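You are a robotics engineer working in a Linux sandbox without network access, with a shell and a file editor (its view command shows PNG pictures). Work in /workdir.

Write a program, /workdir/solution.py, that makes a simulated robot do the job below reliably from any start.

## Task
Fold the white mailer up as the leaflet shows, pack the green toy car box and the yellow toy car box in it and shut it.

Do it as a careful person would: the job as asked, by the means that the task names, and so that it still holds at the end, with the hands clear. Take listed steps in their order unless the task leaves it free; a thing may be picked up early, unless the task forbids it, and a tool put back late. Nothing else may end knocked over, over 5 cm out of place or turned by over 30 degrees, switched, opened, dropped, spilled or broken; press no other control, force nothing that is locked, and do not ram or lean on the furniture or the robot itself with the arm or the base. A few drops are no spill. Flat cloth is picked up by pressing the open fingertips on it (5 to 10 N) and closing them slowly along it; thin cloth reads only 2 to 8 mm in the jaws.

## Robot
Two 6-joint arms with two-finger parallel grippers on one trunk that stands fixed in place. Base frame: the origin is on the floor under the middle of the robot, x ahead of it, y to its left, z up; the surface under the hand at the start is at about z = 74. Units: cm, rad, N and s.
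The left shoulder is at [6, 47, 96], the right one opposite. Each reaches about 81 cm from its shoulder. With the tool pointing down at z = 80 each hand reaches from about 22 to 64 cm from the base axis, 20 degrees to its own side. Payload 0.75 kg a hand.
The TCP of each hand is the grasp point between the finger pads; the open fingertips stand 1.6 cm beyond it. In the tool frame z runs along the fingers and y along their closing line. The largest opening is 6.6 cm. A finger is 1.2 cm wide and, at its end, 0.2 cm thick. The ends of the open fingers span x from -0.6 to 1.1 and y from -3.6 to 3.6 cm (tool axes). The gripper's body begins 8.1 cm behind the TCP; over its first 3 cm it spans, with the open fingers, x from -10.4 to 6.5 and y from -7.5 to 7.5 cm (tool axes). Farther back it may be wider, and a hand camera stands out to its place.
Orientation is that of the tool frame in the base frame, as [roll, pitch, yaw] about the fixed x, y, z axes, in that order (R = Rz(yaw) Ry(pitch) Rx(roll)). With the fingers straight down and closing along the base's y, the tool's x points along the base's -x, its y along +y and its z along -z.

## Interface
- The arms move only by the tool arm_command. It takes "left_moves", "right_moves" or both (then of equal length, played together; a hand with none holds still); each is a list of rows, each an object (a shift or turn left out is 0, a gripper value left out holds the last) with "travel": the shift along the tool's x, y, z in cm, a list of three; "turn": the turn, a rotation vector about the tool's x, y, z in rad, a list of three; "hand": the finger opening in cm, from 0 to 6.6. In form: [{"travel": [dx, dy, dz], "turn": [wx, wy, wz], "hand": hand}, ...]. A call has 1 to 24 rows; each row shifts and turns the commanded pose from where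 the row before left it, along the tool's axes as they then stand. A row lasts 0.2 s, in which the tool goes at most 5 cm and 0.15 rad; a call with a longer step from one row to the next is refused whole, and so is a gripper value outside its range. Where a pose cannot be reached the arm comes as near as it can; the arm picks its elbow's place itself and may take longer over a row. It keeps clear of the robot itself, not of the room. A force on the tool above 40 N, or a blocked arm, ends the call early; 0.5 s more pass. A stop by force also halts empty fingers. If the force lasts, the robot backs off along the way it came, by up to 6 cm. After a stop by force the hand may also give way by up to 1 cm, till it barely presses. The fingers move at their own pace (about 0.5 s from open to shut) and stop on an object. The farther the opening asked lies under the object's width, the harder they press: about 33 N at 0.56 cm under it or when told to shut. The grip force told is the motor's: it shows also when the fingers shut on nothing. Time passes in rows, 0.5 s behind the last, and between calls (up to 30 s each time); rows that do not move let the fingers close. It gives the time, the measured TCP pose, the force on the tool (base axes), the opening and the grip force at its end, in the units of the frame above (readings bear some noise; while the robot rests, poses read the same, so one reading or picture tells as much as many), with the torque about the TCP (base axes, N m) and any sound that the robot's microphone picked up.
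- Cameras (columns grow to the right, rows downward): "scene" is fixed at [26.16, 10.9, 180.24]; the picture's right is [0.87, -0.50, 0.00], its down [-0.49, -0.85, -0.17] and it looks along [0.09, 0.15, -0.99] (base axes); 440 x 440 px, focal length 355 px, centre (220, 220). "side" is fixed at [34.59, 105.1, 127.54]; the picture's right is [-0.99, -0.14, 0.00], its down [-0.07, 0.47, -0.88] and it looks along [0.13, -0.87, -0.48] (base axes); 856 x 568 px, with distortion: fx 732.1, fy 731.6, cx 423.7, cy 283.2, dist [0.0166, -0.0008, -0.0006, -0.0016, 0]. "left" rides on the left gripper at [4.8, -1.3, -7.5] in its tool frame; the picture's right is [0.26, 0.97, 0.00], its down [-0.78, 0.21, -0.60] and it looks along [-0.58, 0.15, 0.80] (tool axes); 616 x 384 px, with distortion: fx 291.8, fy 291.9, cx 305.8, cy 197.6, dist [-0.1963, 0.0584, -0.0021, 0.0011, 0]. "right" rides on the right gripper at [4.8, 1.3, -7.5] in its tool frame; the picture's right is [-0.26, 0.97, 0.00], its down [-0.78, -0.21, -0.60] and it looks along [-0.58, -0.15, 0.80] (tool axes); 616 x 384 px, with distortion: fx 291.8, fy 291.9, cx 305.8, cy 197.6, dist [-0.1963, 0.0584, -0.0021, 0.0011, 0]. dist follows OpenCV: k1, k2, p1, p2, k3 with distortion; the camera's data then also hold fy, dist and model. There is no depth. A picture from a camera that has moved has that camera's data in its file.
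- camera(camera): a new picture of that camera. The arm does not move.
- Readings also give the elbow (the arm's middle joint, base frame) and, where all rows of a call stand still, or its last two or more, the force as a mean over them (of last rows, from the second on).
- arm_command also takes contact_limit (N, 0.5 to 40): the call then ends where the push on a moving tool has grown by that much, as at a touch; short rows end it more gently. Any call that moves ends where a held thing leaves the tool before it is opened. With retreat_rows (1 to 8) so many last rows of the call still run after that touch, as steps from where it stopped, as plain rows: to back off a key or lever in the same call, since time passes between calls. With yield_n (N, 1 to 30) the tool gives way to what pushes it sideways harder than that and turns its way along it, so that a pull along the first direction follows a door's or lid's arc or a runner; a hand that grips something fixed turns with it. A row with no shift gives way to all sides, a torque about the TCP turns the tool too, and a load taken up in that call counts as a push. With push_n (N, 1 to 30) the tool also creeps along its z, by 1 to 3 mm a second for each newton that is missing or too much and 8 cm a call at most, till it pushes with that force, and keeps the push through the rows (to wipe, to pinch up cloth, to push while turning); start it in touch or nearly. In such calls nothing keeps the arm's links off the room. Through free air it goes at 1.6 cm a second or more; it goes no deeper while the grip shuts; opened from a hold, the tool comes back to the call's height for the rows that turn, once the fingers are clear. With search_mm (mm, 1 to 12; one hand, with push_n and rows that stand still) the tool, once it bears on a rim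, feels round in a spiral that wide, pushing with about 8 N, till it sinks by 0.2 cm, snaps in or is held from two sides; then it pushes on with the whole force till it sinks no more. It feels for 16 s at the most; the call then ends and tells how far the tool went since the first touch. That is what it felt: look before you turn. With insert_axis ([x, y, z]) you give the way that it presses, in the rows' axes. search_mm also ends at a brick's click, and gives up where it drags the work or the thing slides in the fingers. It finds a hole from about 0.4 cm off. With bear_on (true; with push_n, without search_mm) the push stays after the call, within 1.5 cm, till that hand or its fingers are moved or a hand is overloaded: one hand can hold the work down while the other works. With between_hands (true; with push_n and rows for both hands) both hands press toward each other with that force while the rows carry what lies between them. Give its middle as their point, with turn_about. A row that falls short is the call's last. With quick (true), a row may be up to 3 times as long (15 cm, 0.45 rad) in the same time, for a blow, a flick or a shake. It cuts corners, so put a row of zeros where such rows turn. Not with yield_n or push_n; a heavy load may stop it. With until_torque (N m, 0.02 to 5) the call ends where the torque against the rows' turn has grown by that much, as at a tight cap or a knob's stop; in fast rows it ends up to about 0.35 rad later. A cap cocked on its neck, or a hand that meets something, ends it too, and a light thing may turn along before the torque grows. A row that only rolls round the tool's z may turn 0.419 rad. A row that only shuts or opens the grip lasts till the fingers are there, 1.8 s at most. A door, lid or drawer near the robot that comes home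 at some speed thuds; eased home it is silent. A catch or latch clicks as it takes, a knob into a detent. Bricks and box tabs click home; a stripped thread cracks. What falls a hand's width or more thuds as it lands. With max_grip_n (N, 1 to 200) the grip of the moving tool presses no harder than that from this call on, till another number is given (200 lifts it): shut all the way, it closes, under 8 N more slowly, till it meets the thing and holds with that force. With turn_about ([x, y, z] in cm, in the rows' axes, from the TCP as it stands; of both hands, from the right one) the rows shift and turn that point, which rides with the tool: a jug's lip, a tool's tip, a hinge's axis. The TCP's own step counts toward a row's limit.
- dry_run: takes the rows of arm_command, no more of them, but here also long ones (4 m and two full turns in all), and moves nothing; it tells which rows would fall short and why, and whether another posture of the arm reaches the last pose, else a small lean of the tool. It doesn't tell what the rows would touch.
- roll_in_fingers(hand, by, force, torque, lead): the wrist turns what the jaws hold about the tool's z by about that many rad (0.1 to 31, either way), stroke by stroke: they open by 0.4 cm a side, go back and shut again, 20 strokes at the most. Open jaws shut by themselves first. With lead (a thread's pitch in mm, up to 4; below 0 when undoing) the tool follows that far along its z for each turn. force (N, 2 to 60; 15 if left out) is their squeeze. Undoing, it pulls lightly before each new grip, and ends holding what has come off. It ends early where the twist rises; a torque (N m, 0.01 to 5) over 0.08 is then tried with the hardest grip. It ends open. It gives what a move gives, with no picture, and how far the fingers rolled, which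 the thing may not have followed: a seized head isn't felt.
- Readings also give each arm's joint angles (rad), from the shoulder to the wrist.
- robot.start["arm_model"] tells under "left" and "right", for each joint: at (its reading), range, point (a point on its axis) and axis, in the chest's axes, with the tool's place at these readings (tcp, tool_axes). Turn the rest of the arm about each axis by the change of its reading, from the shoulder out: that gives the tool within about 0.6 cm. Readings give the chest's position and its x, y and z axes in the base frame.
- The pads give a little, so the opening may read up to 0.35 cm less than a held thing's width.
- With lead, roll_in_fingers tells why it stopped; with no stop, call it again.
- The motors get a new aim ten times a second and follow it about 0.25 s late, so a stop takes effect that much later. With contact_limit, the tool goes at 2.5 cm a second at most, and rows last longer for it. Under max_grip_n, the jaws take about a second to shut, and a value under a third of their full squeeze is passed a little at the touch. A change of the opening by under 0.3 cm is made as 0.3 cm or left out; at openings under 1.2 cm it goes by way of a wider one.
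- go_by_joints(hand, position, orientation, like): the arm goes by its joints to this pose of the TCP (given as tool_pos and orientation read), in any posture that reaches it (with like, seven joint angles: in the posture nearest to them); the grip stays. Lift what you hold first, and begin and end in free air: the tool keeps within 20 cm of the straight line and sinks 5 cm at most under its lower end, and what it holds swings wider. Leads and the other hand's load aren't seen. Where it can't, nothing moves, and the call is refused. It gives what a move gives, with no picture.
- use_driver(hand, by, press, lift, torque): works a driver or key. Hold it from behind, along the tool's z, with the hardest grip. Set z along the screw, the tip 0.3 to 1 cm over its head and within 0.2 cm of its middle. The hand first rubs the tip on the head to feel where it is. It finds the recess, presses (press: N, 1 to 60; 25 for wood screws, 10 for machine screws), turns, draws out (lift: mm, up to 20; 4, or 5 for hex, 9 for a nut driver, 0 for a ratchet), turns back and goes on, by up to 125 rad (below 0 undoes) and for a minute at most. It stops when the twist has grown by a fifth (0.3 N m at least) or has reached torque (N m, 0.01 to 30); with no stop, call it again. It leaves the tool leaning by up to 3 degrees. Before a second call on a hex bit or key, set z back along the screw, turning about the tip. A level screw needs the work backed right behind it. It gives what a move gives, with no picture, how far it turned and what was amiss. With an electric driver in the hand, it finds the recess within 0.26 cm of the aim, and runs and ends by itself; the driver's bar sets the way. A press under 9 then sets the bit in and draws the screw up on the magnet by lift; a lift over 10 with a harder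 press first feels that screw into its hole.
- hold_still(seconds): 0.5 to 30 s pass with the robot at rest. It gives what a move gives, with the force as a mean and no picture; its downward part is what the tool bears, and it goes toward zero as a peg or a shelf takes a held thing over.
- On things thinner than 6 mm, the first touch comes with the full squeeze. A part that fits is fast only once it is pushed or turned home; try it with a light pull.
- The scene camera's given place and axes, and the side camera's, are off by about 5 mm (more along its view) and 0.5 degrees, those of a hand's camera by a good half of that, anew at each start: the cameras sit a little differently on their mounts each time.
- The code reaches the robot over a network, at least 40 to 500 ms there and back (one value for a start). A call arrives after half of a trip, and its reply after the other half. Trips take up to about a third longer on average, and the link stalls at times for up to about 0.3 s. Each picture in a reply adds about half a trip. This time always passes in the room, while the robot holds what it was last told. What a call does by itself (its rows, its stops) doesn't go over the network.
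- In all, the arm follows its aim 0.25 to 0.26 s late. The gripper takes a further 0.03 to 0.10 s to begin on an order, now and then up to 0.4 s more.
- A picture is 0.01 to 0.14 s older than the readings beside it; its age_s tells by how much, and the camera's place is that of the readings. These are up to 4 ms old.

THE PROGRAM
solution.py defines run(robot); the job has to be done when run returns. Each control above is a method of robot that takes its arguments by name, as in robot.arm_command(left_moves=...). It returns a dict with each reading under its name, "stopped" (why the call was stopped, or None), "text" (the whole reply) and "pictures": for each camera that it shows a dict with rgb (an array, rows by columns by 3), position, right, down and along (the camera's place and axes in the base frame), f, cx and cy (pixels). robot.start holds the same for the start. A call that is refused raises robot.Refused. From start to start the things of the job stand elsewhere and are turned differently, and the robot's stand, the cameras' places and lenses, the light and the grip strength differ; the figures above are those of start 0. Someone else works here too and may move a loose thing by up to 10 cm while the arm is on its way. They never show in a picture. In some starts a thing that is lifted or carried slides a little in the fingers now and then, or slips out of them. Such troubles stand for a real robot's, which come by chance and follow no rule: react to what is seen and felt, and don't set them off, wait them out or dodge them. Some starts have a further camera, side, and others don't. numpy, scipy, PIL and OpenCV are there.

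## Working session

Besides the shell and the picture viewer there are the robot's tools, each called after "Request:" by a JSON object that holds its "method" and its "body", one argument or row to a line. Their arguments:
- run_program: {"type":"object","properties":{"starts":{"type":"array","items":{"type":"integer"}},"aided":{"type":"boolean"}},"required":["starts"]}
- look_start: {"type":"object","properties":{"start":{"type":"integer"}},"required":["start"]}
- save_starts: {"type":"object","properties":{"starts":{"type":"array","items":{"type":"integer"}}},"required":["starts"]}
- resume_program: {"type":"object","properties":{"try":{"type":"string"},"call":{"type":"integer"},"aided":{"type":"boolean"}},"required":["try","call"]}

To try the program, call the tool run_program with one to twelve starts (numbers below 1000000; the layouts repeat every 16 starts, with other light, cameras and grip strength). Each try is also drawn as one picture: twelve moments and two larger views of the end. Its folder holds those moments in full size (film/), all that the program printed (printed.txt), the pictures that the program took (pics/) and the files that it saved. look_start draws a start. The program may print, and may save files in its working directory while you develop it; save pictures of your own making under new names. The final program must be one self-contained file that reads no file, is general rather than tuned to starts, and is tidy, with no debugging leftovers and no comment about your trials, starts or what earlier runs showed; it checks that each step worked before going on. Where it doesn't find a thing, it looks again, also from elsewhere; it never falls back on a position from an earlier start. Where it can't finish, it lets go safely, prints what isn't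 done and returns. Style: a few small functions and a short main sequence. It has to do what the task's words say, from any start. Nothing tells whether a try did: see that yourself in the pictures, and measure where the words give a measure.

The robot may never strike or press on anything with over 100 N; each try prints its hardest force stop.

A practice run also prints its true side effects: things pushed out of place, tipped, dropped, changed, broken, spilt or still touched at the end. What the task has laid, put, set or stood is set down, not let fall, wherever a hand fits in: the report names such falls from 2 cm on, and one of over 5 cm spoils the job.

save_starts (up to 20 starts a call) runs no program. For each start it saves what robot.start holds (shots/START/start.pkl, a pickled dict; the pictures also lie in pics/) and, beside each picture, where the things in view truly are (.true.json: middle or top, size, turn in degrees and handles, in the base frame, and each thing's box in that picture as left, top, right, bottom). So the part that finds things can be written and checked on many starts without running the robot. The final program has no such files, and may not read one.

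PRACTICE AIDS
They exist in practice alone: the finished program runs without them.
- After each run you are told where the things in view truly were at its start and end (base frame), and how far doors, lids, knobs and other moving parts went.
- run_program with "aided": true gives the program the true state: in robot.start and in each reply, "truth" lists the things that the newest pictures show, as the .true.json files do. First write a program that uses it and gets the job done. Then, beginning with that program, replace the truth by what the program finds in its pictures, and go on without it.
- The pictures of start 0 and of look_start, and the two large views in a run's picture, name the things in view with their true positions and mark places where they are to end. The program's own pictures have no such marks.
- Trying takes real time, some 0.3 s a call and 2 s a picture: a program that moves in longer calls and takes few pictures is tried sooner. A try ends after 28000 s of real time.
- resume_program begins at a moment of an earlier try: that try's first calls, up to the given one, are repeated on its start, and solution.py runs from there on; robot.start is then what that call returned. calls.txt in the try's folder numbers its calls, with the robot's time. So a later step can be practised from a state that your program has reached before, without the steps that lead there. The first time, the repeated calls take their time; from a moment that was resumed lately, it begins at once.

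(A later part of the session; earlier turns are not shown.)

```bash
cd /workdir; ls; wc -l src/* dev/*.py; cat src/a_core.py
```

```text
dev
pics
runs
shots
solution.py
src
start0
view
  324 src/a_core.py
   44 src/b_model.py
  247 src/c_fold.py
  115 dev/bot.py
   13 dev/cal.py
   28 dev/cal2.py
   71 dev/dv.py
   38 dev/flat.py
   28 dev/geom0.py
   46 dev/kin.py
   46 dev/lib.py
   98 dev/mock.py
   19 dev/mont.py
   23 dev/outline.py
    6 dev/qs.py
   16 dev/stiff.py
    9 dev/stiff2.py
   16 dev/tr.py
 1187 total
"""Fold the white mailer, pack the two toy car boxes in it and shut it."""
import re
from collections import namedtuple

import cv2
import numpy as np
from scipy.ndimage import gaussian_filter, map_coordinates
from scipy.optimize import least_squares
from scipy.spatial.transform import Rotation

TABLE = 74.0
X, Y, Z = np.eye(3)


class Failure(Exception):
    """A step that could not be done."""


# ---------------------------------------------------------------- geometry

def unit(v):
    return np.asarray(v, float) / np.linalg.norm(v)


def turn(axis, degrees):
    return cv2.Rodrigues(np.asarray(axis, float) * np.radians(degrees))[0]


def rotvec(R):
    return Rotation.from_matrix(R).as_rotvec()


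def spin(vector):
    return cv2.Rodrigues(np.asarray(vector, float))[0]


def aim(fingers, camera):
    """Tool axes with the fingers along one direction and the hand's camera toward another."""
    z = unit(fingers)
    y = unit(np.cross(z, camera))
    return np.column_stack([np.cross(y, z), y, z])


class Frame:
    """Axes on the table: u to the mailer's right, v to its back, w up; `side` -1 mirrors u."""

    def __init__(self, x, y, yaw, side=1):
        self.place, self.side = np.array([x, y, yaw], float), side
        self.origin = np.array([x, y, TABLE])
        self.axes = turn(Z, yaw) @ np.diag([side, 1.0, 1.0])

    def __call__(self, point):
        return self.origin + np.asarray(point, float) @ self.axes.T

    def local(self, point):
        return (point - self.origin) @ self.axes

    def seen_by(self, arm):
        """The same axes with u pointing to that arm's side."""
        return Frame(*self.place, arm.side)

    def pose(self, point, fingers, camera, grip=0.0, finger=None, force=None):
        """Fingertips at a point; with `finger`, the one that lies that way is put there."""
        R = aim(self.axes @ fingers, self.axes @ camera)
        tip = self(point)
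        if finger is not None:
            tip = tip - R[:, 1] * np.sign(R[:, 1] @ self.axes @ finger) * grip / 2
        return Pose(tip, R, grip, None if force is None else self.axes @ force)


def down(lean, toward=0.0):
    """Direction of fingers whose hand leans by `lean` degrees, to u (toward = 0) or to v (90)."""
    return -turn(Z, toward) @ turn(Y, lean) @ Z


# ---------------------------------------------------------------- arms

SHOULDER = np.array([6.0, -47.0, 96.0])
JOINT_AXES = [Z, Y, Y, Z, Y, Z]
LINKS = np.array([[0, 0, 0], [5.955, 0, 30], [0, 0, 30], [0, 0, 0], [0, 0, 0], [0, 0, 19.97]])
JOINT_LOW = np.array([-3.054, -1.815, 0.035, -3.054, -1.833, -3.054])
JOINT_HIGH = np.array([3.054, 1.222, 3.107, 3.054, 2.199, 3.054])
POSTURE = np.array([0.8, 0.5, 1.2, 0, 1.5, 0])          # the wrist's usual branch
STIFFNESS = np.array([85, 300, 250, 30, 66, 20.0])      # N m / rad
SAG = np.radians([0, 2.35, 1.4, 3, 5, 0])               # per unit of gravity load
FRICTION = np.radians([0.22, 0, 0.3, 0.13, 0.15, 0.25])
LOAD_FRICTION = np.radians([0, 1.3, 1.0, 0, 0, 0])
TIP = 1.6                                               # fingertips beyond the TCP
OPEN = 6.6

Pose = namedtuple("Pose", "tip R grip force", defaults=(None, None))


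def chain(q):
    """TCP pose of the right arm, with the place and axis of each joint."""
    p, R, places, axes = SHOULDER, np.eye(3), [], []
    for angle, axis, link in zip(q, JOINT_AXES, LINKS):
        places.append(p)
        axes.append(R @ axis)
        R = R @ spin(axis * angle)
        p = p + R @ link
    return p, R, np.array(places), np.array(axes)


def solve_chain(p, R, near):
    """Joint angles of the right arm for a TCP pose, in the posture nearest to `near`."""
    wrist = p - R @ LINKS[5] - SHOULDER
    upper, fore, kink = np.linalg.norm(LINKS[1]), LINKS[2, 2], np.arctan2(LINKS[1, 0], LINKS[1, 2])
    bend = np.arccos(np.clip((wrist @ wrist - upper ** 2 - fore ** 2) / (2 * upper * fore), -1, 1))
    waist = np.arctan2(wrist[1], wrist[0])
    lift = np.arctan2(np.hypot(*wrist[:2]), wrist[2]) - np.arctan2(fore * np.sin(bend), upper + fore * np.cos(bend))
    W = (spin(Z * waist) @ spin(Y * (lift + bend))).T @ R
    roll, pitch, twist = np.arctan2(W[1, 2], W[0, 2]), np.arccos(np.clip(W[2, 2], -1, 1)), np.arctan2(W[2, 1], -W[2, 0])
    options = [np.array([waist, lift - kink, bend + kink, roll + k * np.pi, pitch * (1 - 2 * k), twist + k * np.pi])
               for k in (0, 1)]
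    options = [near + (q - near + np.pi) % (2 * np.pi) - np.pi for q in options]
    return min(options, key=lambda q: np.abs(q - near) @ [0, 0, 0, 1, 3, 0.3])


class Arm:
    """One arm: where its fingertips truly are, and what to command to bring them somewhere.

    The left arm is the mirror image of the right one. `offset` holds the errors of the joint
    readings; sag, friction and the wanted push are fed forward through the joints' stiffness.
    """

    def __init__(self, name, reply):
        self.name = name
        self.side = 1 if name == "right" else -1
        self.mirror = np.diag([1.0, self.side, 1.0])
        self.home = np.array([36, 5 - 22 * self.side, TABLE + 14])
        self.offset = np.zeros(6)
        self.mount = np.zeros(6)
        self.bias = np.zeros(6)
        self.slip = np.zeros(6)
        self.push = np.zeros(3)
        self.read(reply)
        self.resync()

    def forward(self, q):
        p, R = chain(q)[:2]
        return self.mirror @ p, self.mirror @ R @ self.mirror

    def inverse(self, p, R, near):
        return solve_chain(self.mirror @ p, self.mirror @ R @ self.mirror, near)

    def read(self, reply):
        get = lambda key: np.array(reply[f"{self.name}_{key}"], float)
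        self.read_pose = get("tool_pos"), Rotation.from_euler("xyz", get("orientation")).as_matrix()
        self.q = np.delete(get("joint angles"), 2)
        exact = self.inverse(*self.read_pose, self.q)
        if np.abs(exact - self.q).max() < 0.01:
            self.q = exact
        self.force, self.moment = get("contact_force"), get("moment")
        self.width = float(get("width"))

    def true_pose(self, q):
        p, R = self.forward(q + self.offset)
        return Pose(p + TIP * R[:, 2], R)

    @property
    def now(self):
        return self.true_pose(self.q)

    @property
    def goal(self):
        return self.true_pose(self.aimed)

    def joints_for(self, pose, near):
        return self.inverse(pose.tip - TIP * pose.R[:, 2], pose.R, near + self.offset) - self.offset

    def lead(self, q, slip, push):
        """How far the command has to run ahead of the joints."""
        p, R, places, axes = chain(q)
        lever = lambda point: np.cross(axes, point - places)
        joint = np.arange(6)
        load = -(0.5 * (joint < 2) * lever(places[2])[:, 2] + (joint < 3) * lever(places[3])[:, 2]
                 + np.cross(axes, R @ [-1, 0, 9])[:, 2]) / 100
        torque = lever(p + TIP * R[:, 2]) @ (self.mirror @ push) / 100
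        return -SAG * load + slip * (FRICTION + LOAD_FRICTION * np.abs(load)) + torque / STIFFNESS

    def resync(self):
        """Estimate the commanded pose from the readings, as needed after a stopped call."""
        p, R, places, axes = chain(self.q)
        torque = np.cross(axes, p - places) @ (self.mirror @ self.force) / 100
        torque += axes @ (self.side * self.mirror @ self.moment)
        self.aimed, self.slip, self.bias, self.push = self.q, np.zeros(6), np.zeros(6), np.zeros(3)
        self.command = self.q + self.lead(self.q, self.slip, self.push) - torque / STIFFNESS

    def learn(self):
        """In free air, take up what is left between aim and reading."""
        rest = self.command - self.q - self.lead(self.q, self.slip, self.push)
        if np.abs(rest).max() > 0.03:
            self.resync()
        else:
            self.bias, self.aimed = rest, self.q

    def row(self, q, grip, push):
        """The next row of arm_command, which brings the joints to q."""
        self.slip = np.clip(self.slip + (q - self.aimed) / 0.0015, -1, 1)
        p0, R0 = self.forward(self.command)
        self.aimed, self.push = q, push
        self.command = q + self.bias + self.lead(q, self.slip, push)
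        p1, R1 = self.forward(self.command)
        row = {"travel": (R0.T @ (p1 - p0)).tolist(), "turn": rotvec(R0.T @ R1).tolist()}
        return row if grip is None else dict(row, hand=float(grip))


def within_reach(q, margin=0.05):
    return bool((q > JOINT_LOW + margin).all() and (q < JOINT_HIGH - margin).all() and q[2] > 0.4)


class Rig:
    """Both arms of the robot, moved by way points of their true fingertips."""

    def __init__(self, robot):
        self.robot = robot
        self.left, self.right = Arm("left", robot.start), Arm("right", robot.start)
        self.arms = self.left, self.right
        self.cameras = [name for name in ("scene", "side") if name in robot.start["pictures"]]
        self.reply, self.clicks = robot.start, 0

    def move(self, ways, speed=15.0, by_joints=False, resume=3, **options):
        """Move each arm of `ways` through its poses, the arms keeping step; False if it was cut short.

        Card that slides off a finger reads as a lost grip and stops the call; then the way is resumed.
        """
        ways = {arm: [way] if isinstance(way, Pose) else list(way) for arm, way in ways.items()}
        tracks, leg_of_row = {arm: [(arm.aimed, None, arm.push)] for arm in ways}, []
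        for k in range(max(map(len, ways.values()))):
            legs = {arm: (arm.true_pose(tracks[arm][-1][0]), way[min(k, len(way) - 1)]) for arm, way in ways.items()}
            count = max(self.rows_needed(arm, tracks[arm][-1], *leg, speed, by_joints) for arm, leg in legs.items())
            leg_of_row += [k] * count
            for arm, (a, b) in legs.items():
                tracks[arm] += self.leg(arm, tracks[arm][-1], a, b, count, by_joints)
        stop = self.play({arm: track[1:] for arm, track in tracks.items()}, options)
        if stop is not None and resume and "left the tool" in self.reply["text"]:
            rest = {arm: way[min(leg_of_row[stop], len(way) - 1):] for arm, way in ways.items()}
            return self.move(rest, speed, by_joints, resume - 1, **options)
        return stop is None

    @staticmethod
    def rows_needed(arm, last, a, b, speed, by_joints):
        q, _, push = last
        rows = max(np.linalg.norm(b.tip - a.tip) / min(0.2 * speed, 3.0), np.linalg.norm(rotvec(a.R.T @ b.R)) / 0.1,
                   np.linalg.norm(push - (0 if b.force is None else b.force)) / 5)
        if by_joints:
            rows = max(rows, np.abs(arm.joints_for(b, POSTURE) - q) @ [17, 17, 14, 9, 9, 9] * 0.7)
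        return max(1, int(np.ceil(rows - 1e-6)))

    @staticmethod
    def leg(arm, last, a, b, count, by_joints):
        q0, _, push0 = last
        push1 = np.zeros(3) if b.force is None else np.asarray(b.force, float)
        q, swing, track = q0, rotvec(a.R.T @ b.R), []
        for t in np.arange(1, count + 1) / count:
            if by_joints:
                q = q0 + t * (arm.joints_for(b, POSTURE) - q0)
            else:
                q = arm.joints_for(Pose(a.tip + t * (b.tip - a.tip), a.R @ spin(t * swing)), q)
            if not within_reach(q):
                raise Failure(f"the {arm.name} arm cannot reach {b.tip.round()} {q.round(2)}")
            track.append((q, b.grip, push0 + t * (push1 - push0)))
        return track

    def play(self, tracks, options):
        """Send the tracks; gives the row at which they were stopped, or None."""
        for start in range(0, len(next(iter(tracks.values()))), 24):
            moves = {f"{arm.name}_moves": [arm.row(*step) for step in track[start:start + 24]]
                     for arm, track in tracks.items()}
            reply = self.take(self.robot.arm_command(**moves, **options))
            if reply["stopped"] or "out of reach" in reply["text"]:
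                for arm in tracks:
                    arm.resync()
                row = re.search(r"in row (\d+)", reply["text"])
                return start + (max(int(row[1]) - 1, 0) if row else 0)
        return None

    def take(self, reply):
        for arm in self.arms:
            arm.read(reply)
        self.clicks += str(reply.get("heard")).count("click")
        self.reply = reply
        return reply

    def travel(self, poses, clear=12.0):
        """Rise to `clear` above the table, go over to the poses and come down; wide turns are made at the side."""
        high = lambda pose: Pose(np.r_[pose.tip[:2], max(pose.tip[2], TABLE + clear)], pose.R, pose.grip)
        self.move({arm: high(arm.goal) for arm in poses})
        turning = [arm for arm, pose in poses.items() if np.abs(arm.joints_for(pose, POSTURE) - arm.aimed).max() > 0.8]
        if turning:
            self.move({arm: Pose(arm.home, arm.goal.R) for arm in turning}, by_joints=True)
            self.move({arm: Pose(arm.home, poses[arm].R, poses[arm].grip) for arm in turning}, by_joints=True)
        self.move({arm: high(pose) for arm, pose in poses.items()}, by_joints=True)
        for arm in poses:
            arm.learn()
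        self.move(poses)
        self.settle(poses, 0.25)

    def settle(self, poses, tolerance=0.12):
        """Move to poses in free air and correct until the fingertips are there."""
        for _ in range(3):
            poses = {arm: pose for arm, pose in poses.items() if np.linalg.norm(arm.now.tip - pose.tip) > tolerance}
            if not poses:
                break
            for arm in poses:
                arm.learn()
            self.move(poses)

    def insist(self, poses, along=(1, 1, 1), rounds=2, limit=1.5):
        """Against a load, aim beyond the poses by what the fingertips fell short."""
        extra = {arm: np.zeros(3) for arm in poses}
        for _ in range(rounds):
            for arm, pose in poses.items():
                extra[arm] = np.clip(extra[arm] + (pose.tip - arm.now.tip) * along, -limit, limit)
            self.move({arm: pose._replace(tip=pose.tip + extra[arm]) for arm, pose in poses.items()}, speed=3)

    def grip(self, arm, width, **options):
        reply = self.take(self.robot.arm_command(**{f"{arm.name}_moves": [{"hand": width}]}, **options))
        if reply["stopped"] or "out of reach" in reply["text"]:
            arm.resync()

    def look(self, camera):
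        return self.robot.camera(camera=camera)["pictures"][camera]
```

```bash
cd /workdir; cat src/b_model.py src/c_fold.py; cat solution.py
```

```text
# ---------------------------------------------------------------- the mailer

CARD = 0.28
Panel = namedtuple("Panel", "parent hinge out outline")


def cut_pattern():
    """Each panel of the flat blank: what it hangs on, where, which way it lies, and its outline."""
    both = lambda half: half + [(-u, v) for u, v in half[::-1]]
    along = lambda half: half + [(u, -v) for u, v in half[::-1]]
    ear = [(8.49, 5.6), (12.92, 5.6), (13.4, 6.05), (13.4, 9.62), (10.9, 11.04), (8.49, 11.2)]
    panels = {
        "base": Panel(None, 0, X, both([(8.83, -5.4), (8.83, 5.4)])),
        "front wall": Panel("base", 5.4, -Y, both([(0.55, -10.5), (1.08, -11.41), (8.49, -11.41), (8.49, -5.4)])),
        "back wall": Panel("base", 5.4, Y, both([(8.49, 5.4), (8.49, 11.5)])),
        "lid": Panel("back wall", 11.5, Y, both([(7.7, 11.5), (7.7, 21.9)])),
        "tuck": Panel("lid", 21.9, Y, both([(7.24, 21.9), (7.24, 25.4), (6.94, 26.32), (6.24, 27.09), (5.25, 27.43)])),
    }
    for hand, side in (("right", 1), ("left", -1)):
        for name, parent, hinge, outline in [
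            ("front ear", "front wall", 8.49, [(u, -v) for u, v in ear]),
            ("back ear", "back wall", 8.49, ear),
            ("wing", "lid", 7.7, [(7.7, 11.7), (9.0, 11.95), (10.3, 12.8), (11.6, 14.2), (12.86, 16.15), (12.86, 19.42), (7.7, 21.22)]),
            ("outer wall", "base", 8.83, along([(8.83, 5.49), (14.95, 5.49)])),
            ("wall top", f"{hand} outer wall", 14.95, along([(14.95, 5.09), (15.61, 5.06)])),
            ("inner wall", f"{hand} wall top", 15.61, along([(15.61, 5.06), (21.31, 4.78), (21.31, 3.7), (21.6, 3.6), (21.6, 1.9), (21.31, 1.8)])),
        ]:
            panels[f"{hand} {name}"] = Panel(parent, hinge, side * X, [(side * u, v) for u, v in outline])
    return panels


PANELS = cut_pattern()


def place_panels(folds):
    """Rotation and shift of each panel in the mailer's axes, for fold angles in degrees."""
    placed = {"base": (np.eye(3), np.zeros(3))}
    for name, panel in list(PANELS.items())[1:]:
        R, shift = placed[panel.parent]
        pivot, fold = panel.hinge * panel.out + CARD / 2 * Z, turn(np.cross(panel.out, Z), folds.get(name, 0.0))
        placed[name] = R @ fold, shift + R @ (pivot - fold @ pivot)
    return placed


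# ---------------------------------------------------------------- folding



class Crease(namedtuple("Crease", "at out up length")):
    """A fold line through `at`; its flap lies along `out` and folds toward `up`."""

    def along(self, angle):
        return np.cos(np.radians(angle)) * self.out + np.sin(np.radians(angle)) * self.up

    def point(self, angle, radius, behind=0.0):
        return self.at + radius * self.along(angle) - behind * self.along(angle + 90)

    def resistance(self, angle, radius):
        """The push that holds the flap at an angle."""
        bend = np.radians(min(angle, 17 + (angle - 17) / 3))
        return 1.5 * self.length * bend / radius * self.along(angle + 90)


def steps(start, end, step=10):
    return np.linspace(start, end, int(np.ceil(abs(end - start) / step)) + 1)[1:]


def ramp(x, xs, ys):
    return float(np.interp(x, xs, ys))


class Holder:
    """Shut fingers that pin the card to the table and push back against the other hand."""

    def __init__(self, rig, arm, frame, u, v, lean=35, toward=0, push=22.0, camera=-Y, clear=5):
        self.rig, self.arm = rig, arm
        at = lambda w, force=None: frame.seen_by(arm).pose([u, v, w], down(lean, toward), camera, force=force)
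        self.pose = at(CARD + 0.05, -push * Z)
        rig.travel({arm: at(1.2)}, clear)
        rig.move({arm: self.pose}, speed=2)

    def against(self, arm, path, speed):
        back = lambda pose: self.pose.force - (0 if pose.force is None else 0.7 * pose.force * [1, 1, 0])
        self.rig.move({arm: path, self.arm: [self.pose._replace(force=back(pose)) for pose in path]}, speed=speed)

    def leave(self, rise=2.0):
        self.rig.move({self.arm: self.pose._replace(force=-3 * Z)})
        tip, R = self.arm.now[:2]
        self.rig.move({self.arm: [Pose(tip + 0.3 * Z - (rise - 2) * R[:, 2], R), Pose(tip + rise * Z - 12 * unit(R[:, 2] * [1, 1, 0]), R)]})


def catch_edge(rig, arm, holder, side, at, crease, width, preload=8.0):
    """Set one open finger on the table and draw it against a flap's free edge; gives the crease as felt."""
    foot = crease.at * [1, 1, 0] + width * crease.out
    felt = lambda: side.local(arm.now.tip) - side.local(at(foot).tip)
    rig.travel({arm: at(foot + 0.9 * crease.out + 3 * Z)}, clear=8)
    rig.move({arm: at(foot + 0.9 * crease.out + 0.8 * Z)}, speed=5)
    rig.move({arm: at(foot + 0.9 * crease.out, -4 * Z)}, speed=2)
    floor = felt()[2] * Z
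    print('floor', felt())
    holder.against(arm, [at(foot + floor + (1 - t) * 0.9 * crease.out, -t * preload * crease.out - 2.5 * Z)
                         for t in np.linspace(0.2, 1, 5)], speed=3)
    print('edge', felt())
    return crease._replace(at=crease.at + floor + (felt() @ crease.out) * crease.out)


def flick(rig, arm, holder, at, crease, width, preload=8.0):
    """Carry the caught edge up by friction and let it go, so that the flap stands off the table."""
    path = [at(crease.point(a, width - 0.1, 0.1), -preload * crease.along(a)) for a in (12, 30, 48, 62)]
    holder.against(arm, path, speed=12)
    holder.against(arm, [at(crease.point(62, width + 0.5)), at(crease.point(35, width + 1.5))], speed=8)


def push_path(at, crease, width, start, end, reach=1.5):
    """The finger gets in behind a flap that stands off the table and pushes it on."""
    path = []
    for angle in steps(start, end):
        radius = width - ramp(angle, [0, 50], [0.1, reach])
        force = crease.resistance(angle, radius) - ramp(angle, [10, 50], [4, 0]) * crease.along(angle)
        path.append(at(crease.point(angle, radius, 0.14), force, angle))
    return path


def fold_front_wall(rig, frame, angle=162):
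    arm, width = rig.right, 6.01
    side = frame.seen_by(arm)
    holder = Holder(rig, rig.left, frame, -0.5, 4, 42)
    at = lambda point, force=None, a=0: side.pose(point, down(ramp(a, [30, 120], [9, 24]), -90), X, OPEN, -Y, force)
    wall = catch_edge(rig, arm, holder, side, at, Crease(np.array([4, -5.4, 0.14]), -Y, Z, 17), width)
    flick(rig, arm, holder, at, wall, width)
    rig.truth('right')
    rig.move({arm: [at(wall.point(15, width + 1.2)), at(wall.point(3, width + 0.9))]}, speed=6)
    path = push_path(at, wall, width, 0, angle)
    holder.against(arm, [at(wall.point(3, width), 3 * Y)] + path, speed=6)
    rig.insist({arm: path[-1]})
    rig.truth('right')
    holder.against(arm, push_path(at, wall, width, angle, 110) + [at(wall.point(80, r), a=100) for r in (4.5, 9)], speed=8)
    holder.leave()


def fold_back_wall(rig, frame, angle=168):
    """Raise the back wall by its ear, which is flicked up and taken between the jaws."""
    arm = rig.right
    side = frame.seen_by(arm)
    holder = Holder(rig, rig.left, frame, 1, 8.4, 40)
    at = lambda point, force=None: side.pose(point, down(15), -Y, OPEN, X, force)
    ear = catch_edge(rig, arm, holder, side, at, Crease(np.array([8.49, 8.4, 0.14]), X, Z, 5.6), 4.91, 9)
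    flick(rig, arm, holder, at, ear, 4.91, 9)
    rig.truth('right')
    wall = Crease(np.array([ear.at[0], 5.4, ear.at[2]]), Y, Z, 17)

    def handle(a, grip=0.0, shift=0 * X, force=None):
        bend, slant = (ramp(a, [0, 45, 90, 120, 150], ys) for ys in ([50, 36, 4, -27, -49], [0, 22, 33, 21, -3]))
        flap, held = (Crease(wall.point(b, 4.2), X, wall.along(b + 90), 5.6) for b in (a, min(a, 150)))
        upright = wall.along(min(a, 150))
        fingers = -np.cos(np.radians(slant)) * held.along(bend) - np.sin(np.radians(slant)) * upright
        return side.pose(flap.point(bend, 1.7, 0.14) + shift, fingers, -upright, grip, held.along(bend - 90), force)

    def turned(start, end, press):
        force = lambda a: wall.resistance(a, 4.2) - ramp(a, [50, 90, 120, 153], press) * wall.along(a)
        return [handle(a, force=force(a)) for a in steps(start, end)]

    rig.move({arm: [handle(0, 4, 4.6 * X + Z - 0.8 * Y), handle(0, 4, 4.4 * X - 1.1 * Z - 0.8 * Y)]}, speed=8)
    holder.against(arm, [handle(0, 4, 1.8 * X - 1.1 * Z - 0.6 * Y), handle(0, 4), handle(0, 1.3)], speed=4)
    rig.grip(arm, 0, max_grip_n=25)
    holder.leave()
    holder = Holder(rig, rig.left, frame, 2, -2.3, 42, push=25, camera=Y)
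    holder.against(arm, turned(0, 85, [2, 2, 2, 2]) + [handle(a) for a in steps(85, 45)], speed=6)
    holder.leave()
    holder = Holder(rig, rig.left, frame, 14.2, -1, 42, push=25)
    path = turned(45, angle, [3, 12, 9, 2])
    holder.against(arm, path, speed=6)
    rig.insist({arm: path[-1]})
    rig.show(arm); print(frame.local(path[-1].tip)); rig.truth('right','side')
    holder.against(arm, [handle(a) for a in steps(angle, 88)], speed=6)
    rig.grip(arm, 2.5, max_grip_n=200)
    rig.move({arm: [handle(88, 2.5, 6 * X + 2 * Z)]})
    holder.leave()


def fold_ear(rig, arm, holder, frame, end, angle=163):
    """Sweep the front (end = -1) or back (1) ear in with shut fingers, low enough to pass under the lid's wing."""
    side = frame.seen_by(arm)
    ear = Crease(np.array([8.49, 5.6 * end, 1.3]), X, -end * Y, 5.6)
    camera = Y if end > 0 else 0.5 * Z - Y
    at = lambda point, a=0, force=None: side.pose(point, down(50, ramp(a, [60, 140], [0, -12 * end])), camera, force=force)

    def swept(a):
        behind = 0.27 + 0.5 * abs(np.cos(np.radians(a)))
        return at(ear.point(a, 3.3, behind), a, ear.resistance(a, 3.3))

    path = [swept(a) for a in steps(-15, angle, 15)]
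    rig.travel({arm: at([11.5, 12.5 * end, 1.3] + 5 * X + 3 * Z)}, clear=8)
    holder.against(arm, [at([11, 12.5 * end, 1.3])] + path, speed=8)
    rig.insist({arm: path[-1]})
    rig.show(arm); rig.truth(arm.name)
    holder.against(arm, path[-2:-7:-1] + [at([18, 2 * end, 4])], speed=8)
    rig.truth(arm.name)


def stand_wall(rig, arm, holder, frame, end):
    """Push the front (end = -1) or back (1) wall upright from outside."""
    side = frame.seen_by(arm)
    at = lambda u, v, w=2.6, force=None: side.pose([u, v * end, w], down(52, 25 * end), Y if end > 0 else -Y, force=force)
    rig.travel({arm: at(17, 9.5, 6)}, clear=8)
    holder.against(arm, [at(12, 9.5), at(6.5, 8.8), at(6.5, 6.0, force=-4 * end * Y)], speed=8)
    rig.show(arm); rig.truth(arm.name,'side')
    holder.against(arm, [at(6.5, 9), at(17, 9.5, 6)], speed=12)


def hold_inside(rig, arm, frame):
    return Holder(rig, arm, frame, 1.5, -1.3, 22, camera=Y + 0.5 * X, clear=9)


def side_points(outer, inner, reach, behind=0.14):
    """A point on the inner wall, `reach` from its hinge, with the outer wall and the roll at these angles."""
    wall = Crease(np.array([8.83, 0, 0.14]), X, Z, 11)
    top = wall.point(outer, 6.12) + 0.66 * wall.along(outer + inner / 2)
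    return wall._replace(at=top).point(outer + inner, reach, behind)


def fold_side(rig, arm, holder, frame):
    side = frame.seen_by(arm)
    at = lambda point, force=None, a=0: side.pose(point, down(ramp(a, [30, 120], [12, 24])), -Y, OPEN, X, force)
    flap = catch_edge(rig, arm, holder, side, at, Crease(np.array([15.61, -0.5, 0.14]), X, Z, 10), 5.7)
    flick(rig, arm, holder, at, flap, 5.7)
    rig.truth(arm.name)
    rig.move({arm: [at(flap.point(15, 6.9)), at(flap.point(3, 6.6))]}, speed=6)
    shift = flap.at - [15.61, 0, 0.14]
    path = push_path(at, flap, 5.7, 0, 50)
    path += [at(side_points(a, b, 4.2) + shift, flap.resistance(a + b, 6), a + b) for a, b in ((5, 65), (15, 80), (25, 90), (35, 100))]
    holder.against(arm, [at(flap.point(3, 5.7), -3 * X)] + path, speed=6)
    rig.truth(arm.name)
    holder.against(arm, [path[-2], path[-3], at([18.5, -0.5, 8], a=120), at([20, -0.5, 13], a=120)], speed=8)
    rig.truth(arm.name)
    rig.mark('side'+arm.name)
    roll_side(rig, arm, holder, frame)


def roll_side(rig, arm, holder, frame):
    """One fingertip rolls the inner wall over while the other backs the outer wall; then both pinch it home."""
    side = frame.seen_by(arm)

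    def jaws(point, lean, grip, force=None, finger=-X):
        v, forward = ramp(lean, [5, 16], [-0.6, -2.4]), ramp(lean, [5, 16, 30], [16, 13, 10])
        return side.pose(np.array(point) + v * Y, turn(Y, lean) @ turn(X, forward) @ -Z, -Y, grip, finger, force)

    def astride(outer, inner, reach, height):
        a = side_points(outer, inner, reach)
        b = Crease(np.array([8.83, 0, 0.14]), X, Z, 11).point(outer, height, 0.14)
        return jaws(a, np.degrees(np.arctan2(a[2] - b[2], b[0] - a[0])), np.linalg.norm(a - b), -Z)

    def st(tag):
        rig.show(arm,tag); f=rig.reply.get(arm.name+'_gripper_force'); T=rig.truth(arm.name,quiet=True); print('   ',[T[k]['now'] for k in[arm.name+x for x in(' outer wall',' wall top',' inner wall')]+['front wall','back wall','lid'] if k in T],f)

    rig.move({arm: [jaws([24, 0, 11], 30, 0), jaws([23.5, 0, 1.5], 35, 0)]})
    path = [jaws([20, 0, 2.3], 35, 0)]
    path += [jaws(side_points(a, b, s), 35, grip, -X) for a, b, s, grip in
             ((10, 45, 4, 0), (20, 60, 3.7, 1), (30, 75, 3.5, 3), (45, 85, 3.5, 5), (60, 90, 3.5, 6), (68, 95, 3.5, 5.4))]
    holder.against(arm, path, speed=5)
    holder.against(arm, [astride(*row) for row in ((75, 100, 3.5, 4.3), (88, 110, 3.6, 3.3), (89, 125, 3.9, 2.6))], speed=3)
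    st('125')
    holder.leave(9.5)
    st('left')
    rig.move({arm: [astride(89, 138, 4.2, 2)] + [jaws([9, 0, w], lean, 4, -2 * Z, X) for w, lean in ((1.6, 12), (1.1, 2))]}, speed=2)
    st('low')
    rig.move({arm: [jaws([9, 0, 1.15], lean, grip, None, X) for lean, grip in ((-1, 3.4), (-4, 2.8), (-2, 2.2), (0, 1.7), (2, 1.3))]}, speed=2)
    st('1.3')
    rig.move({arm: jaws([8.5, 0, 1.2], 4, 0)})
    rig.grip(arm, 0)
    st('hard')
    rig.grip(arm, 0, max_grip_n=8)
    st('shut')
    wall = side.local(arm.now.tip)[0]
    rig.move({arm: [jaws([wall, 0, w], lean, 0, -f * Z)._replace(grip=None) for w, lean, f in ((1.1, 4, 12), (0.8, 1, 18), (0.5, -3, 18))]}, speed=1)
    st('drag')
    rig.move({arm: jaws([wall, 0, 0.7], 2, 0, -2 * Z)._replace(grip=None)}, speed=2)
    wall = side.local(arm.now.tip)[0]
    rig.grip(arm, 2.8, max_grip_n=200)
    over = lambda w, grip=0.35, force=None: jaws([wall - 0.15, -1.3, w], 2, grip, force, 0 * X)
    rig.move({arm: [over(3.5, 2.8), over(7.8, 2.8), over(7.3)]}, speed=8)
    rig.settle({arm: over(7.3)})
    st('open')
    for k in range(2):
        rig.move({arm: [over(6.5), over(6.35, force=-20 * Z)]}, speed=2)
        st('press')
        rig.move({arm: [over(6.4, force=-2 * Z), over(7.3)]}, speed=2)
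    rig.move({arm: jaws([wall + 9, -2, 10], 2, 0)}, speed=8)
    st('end')
import sys; sys.path.insert(0,'/workdir/dev')
from dv import *
def run(robot):
    b=Dev(robot,('034','sideright')); L,R=b.arms
    F=b.mem['F']=Frame(39.2,5.0,-89)
    b.mem['folds']=fo(fw=88,bw=88,low=90,lwt=90,liw=90,rfe=90,rbe=90,lfe=90,lbe=90,skip='lfe rfe lbe rbe')
    holder=Holder.__new__(Holder); holder.rig=b; holder.arm=L
    holder.pose=F.seen_by(L).pose([1.5,-1.3,CARD+.05],down(22),Y+.5*X,force=-22*Z)
    roll_side(b,R,holder,F)
    b.truth('scene','side'); b.mark('tray')
```

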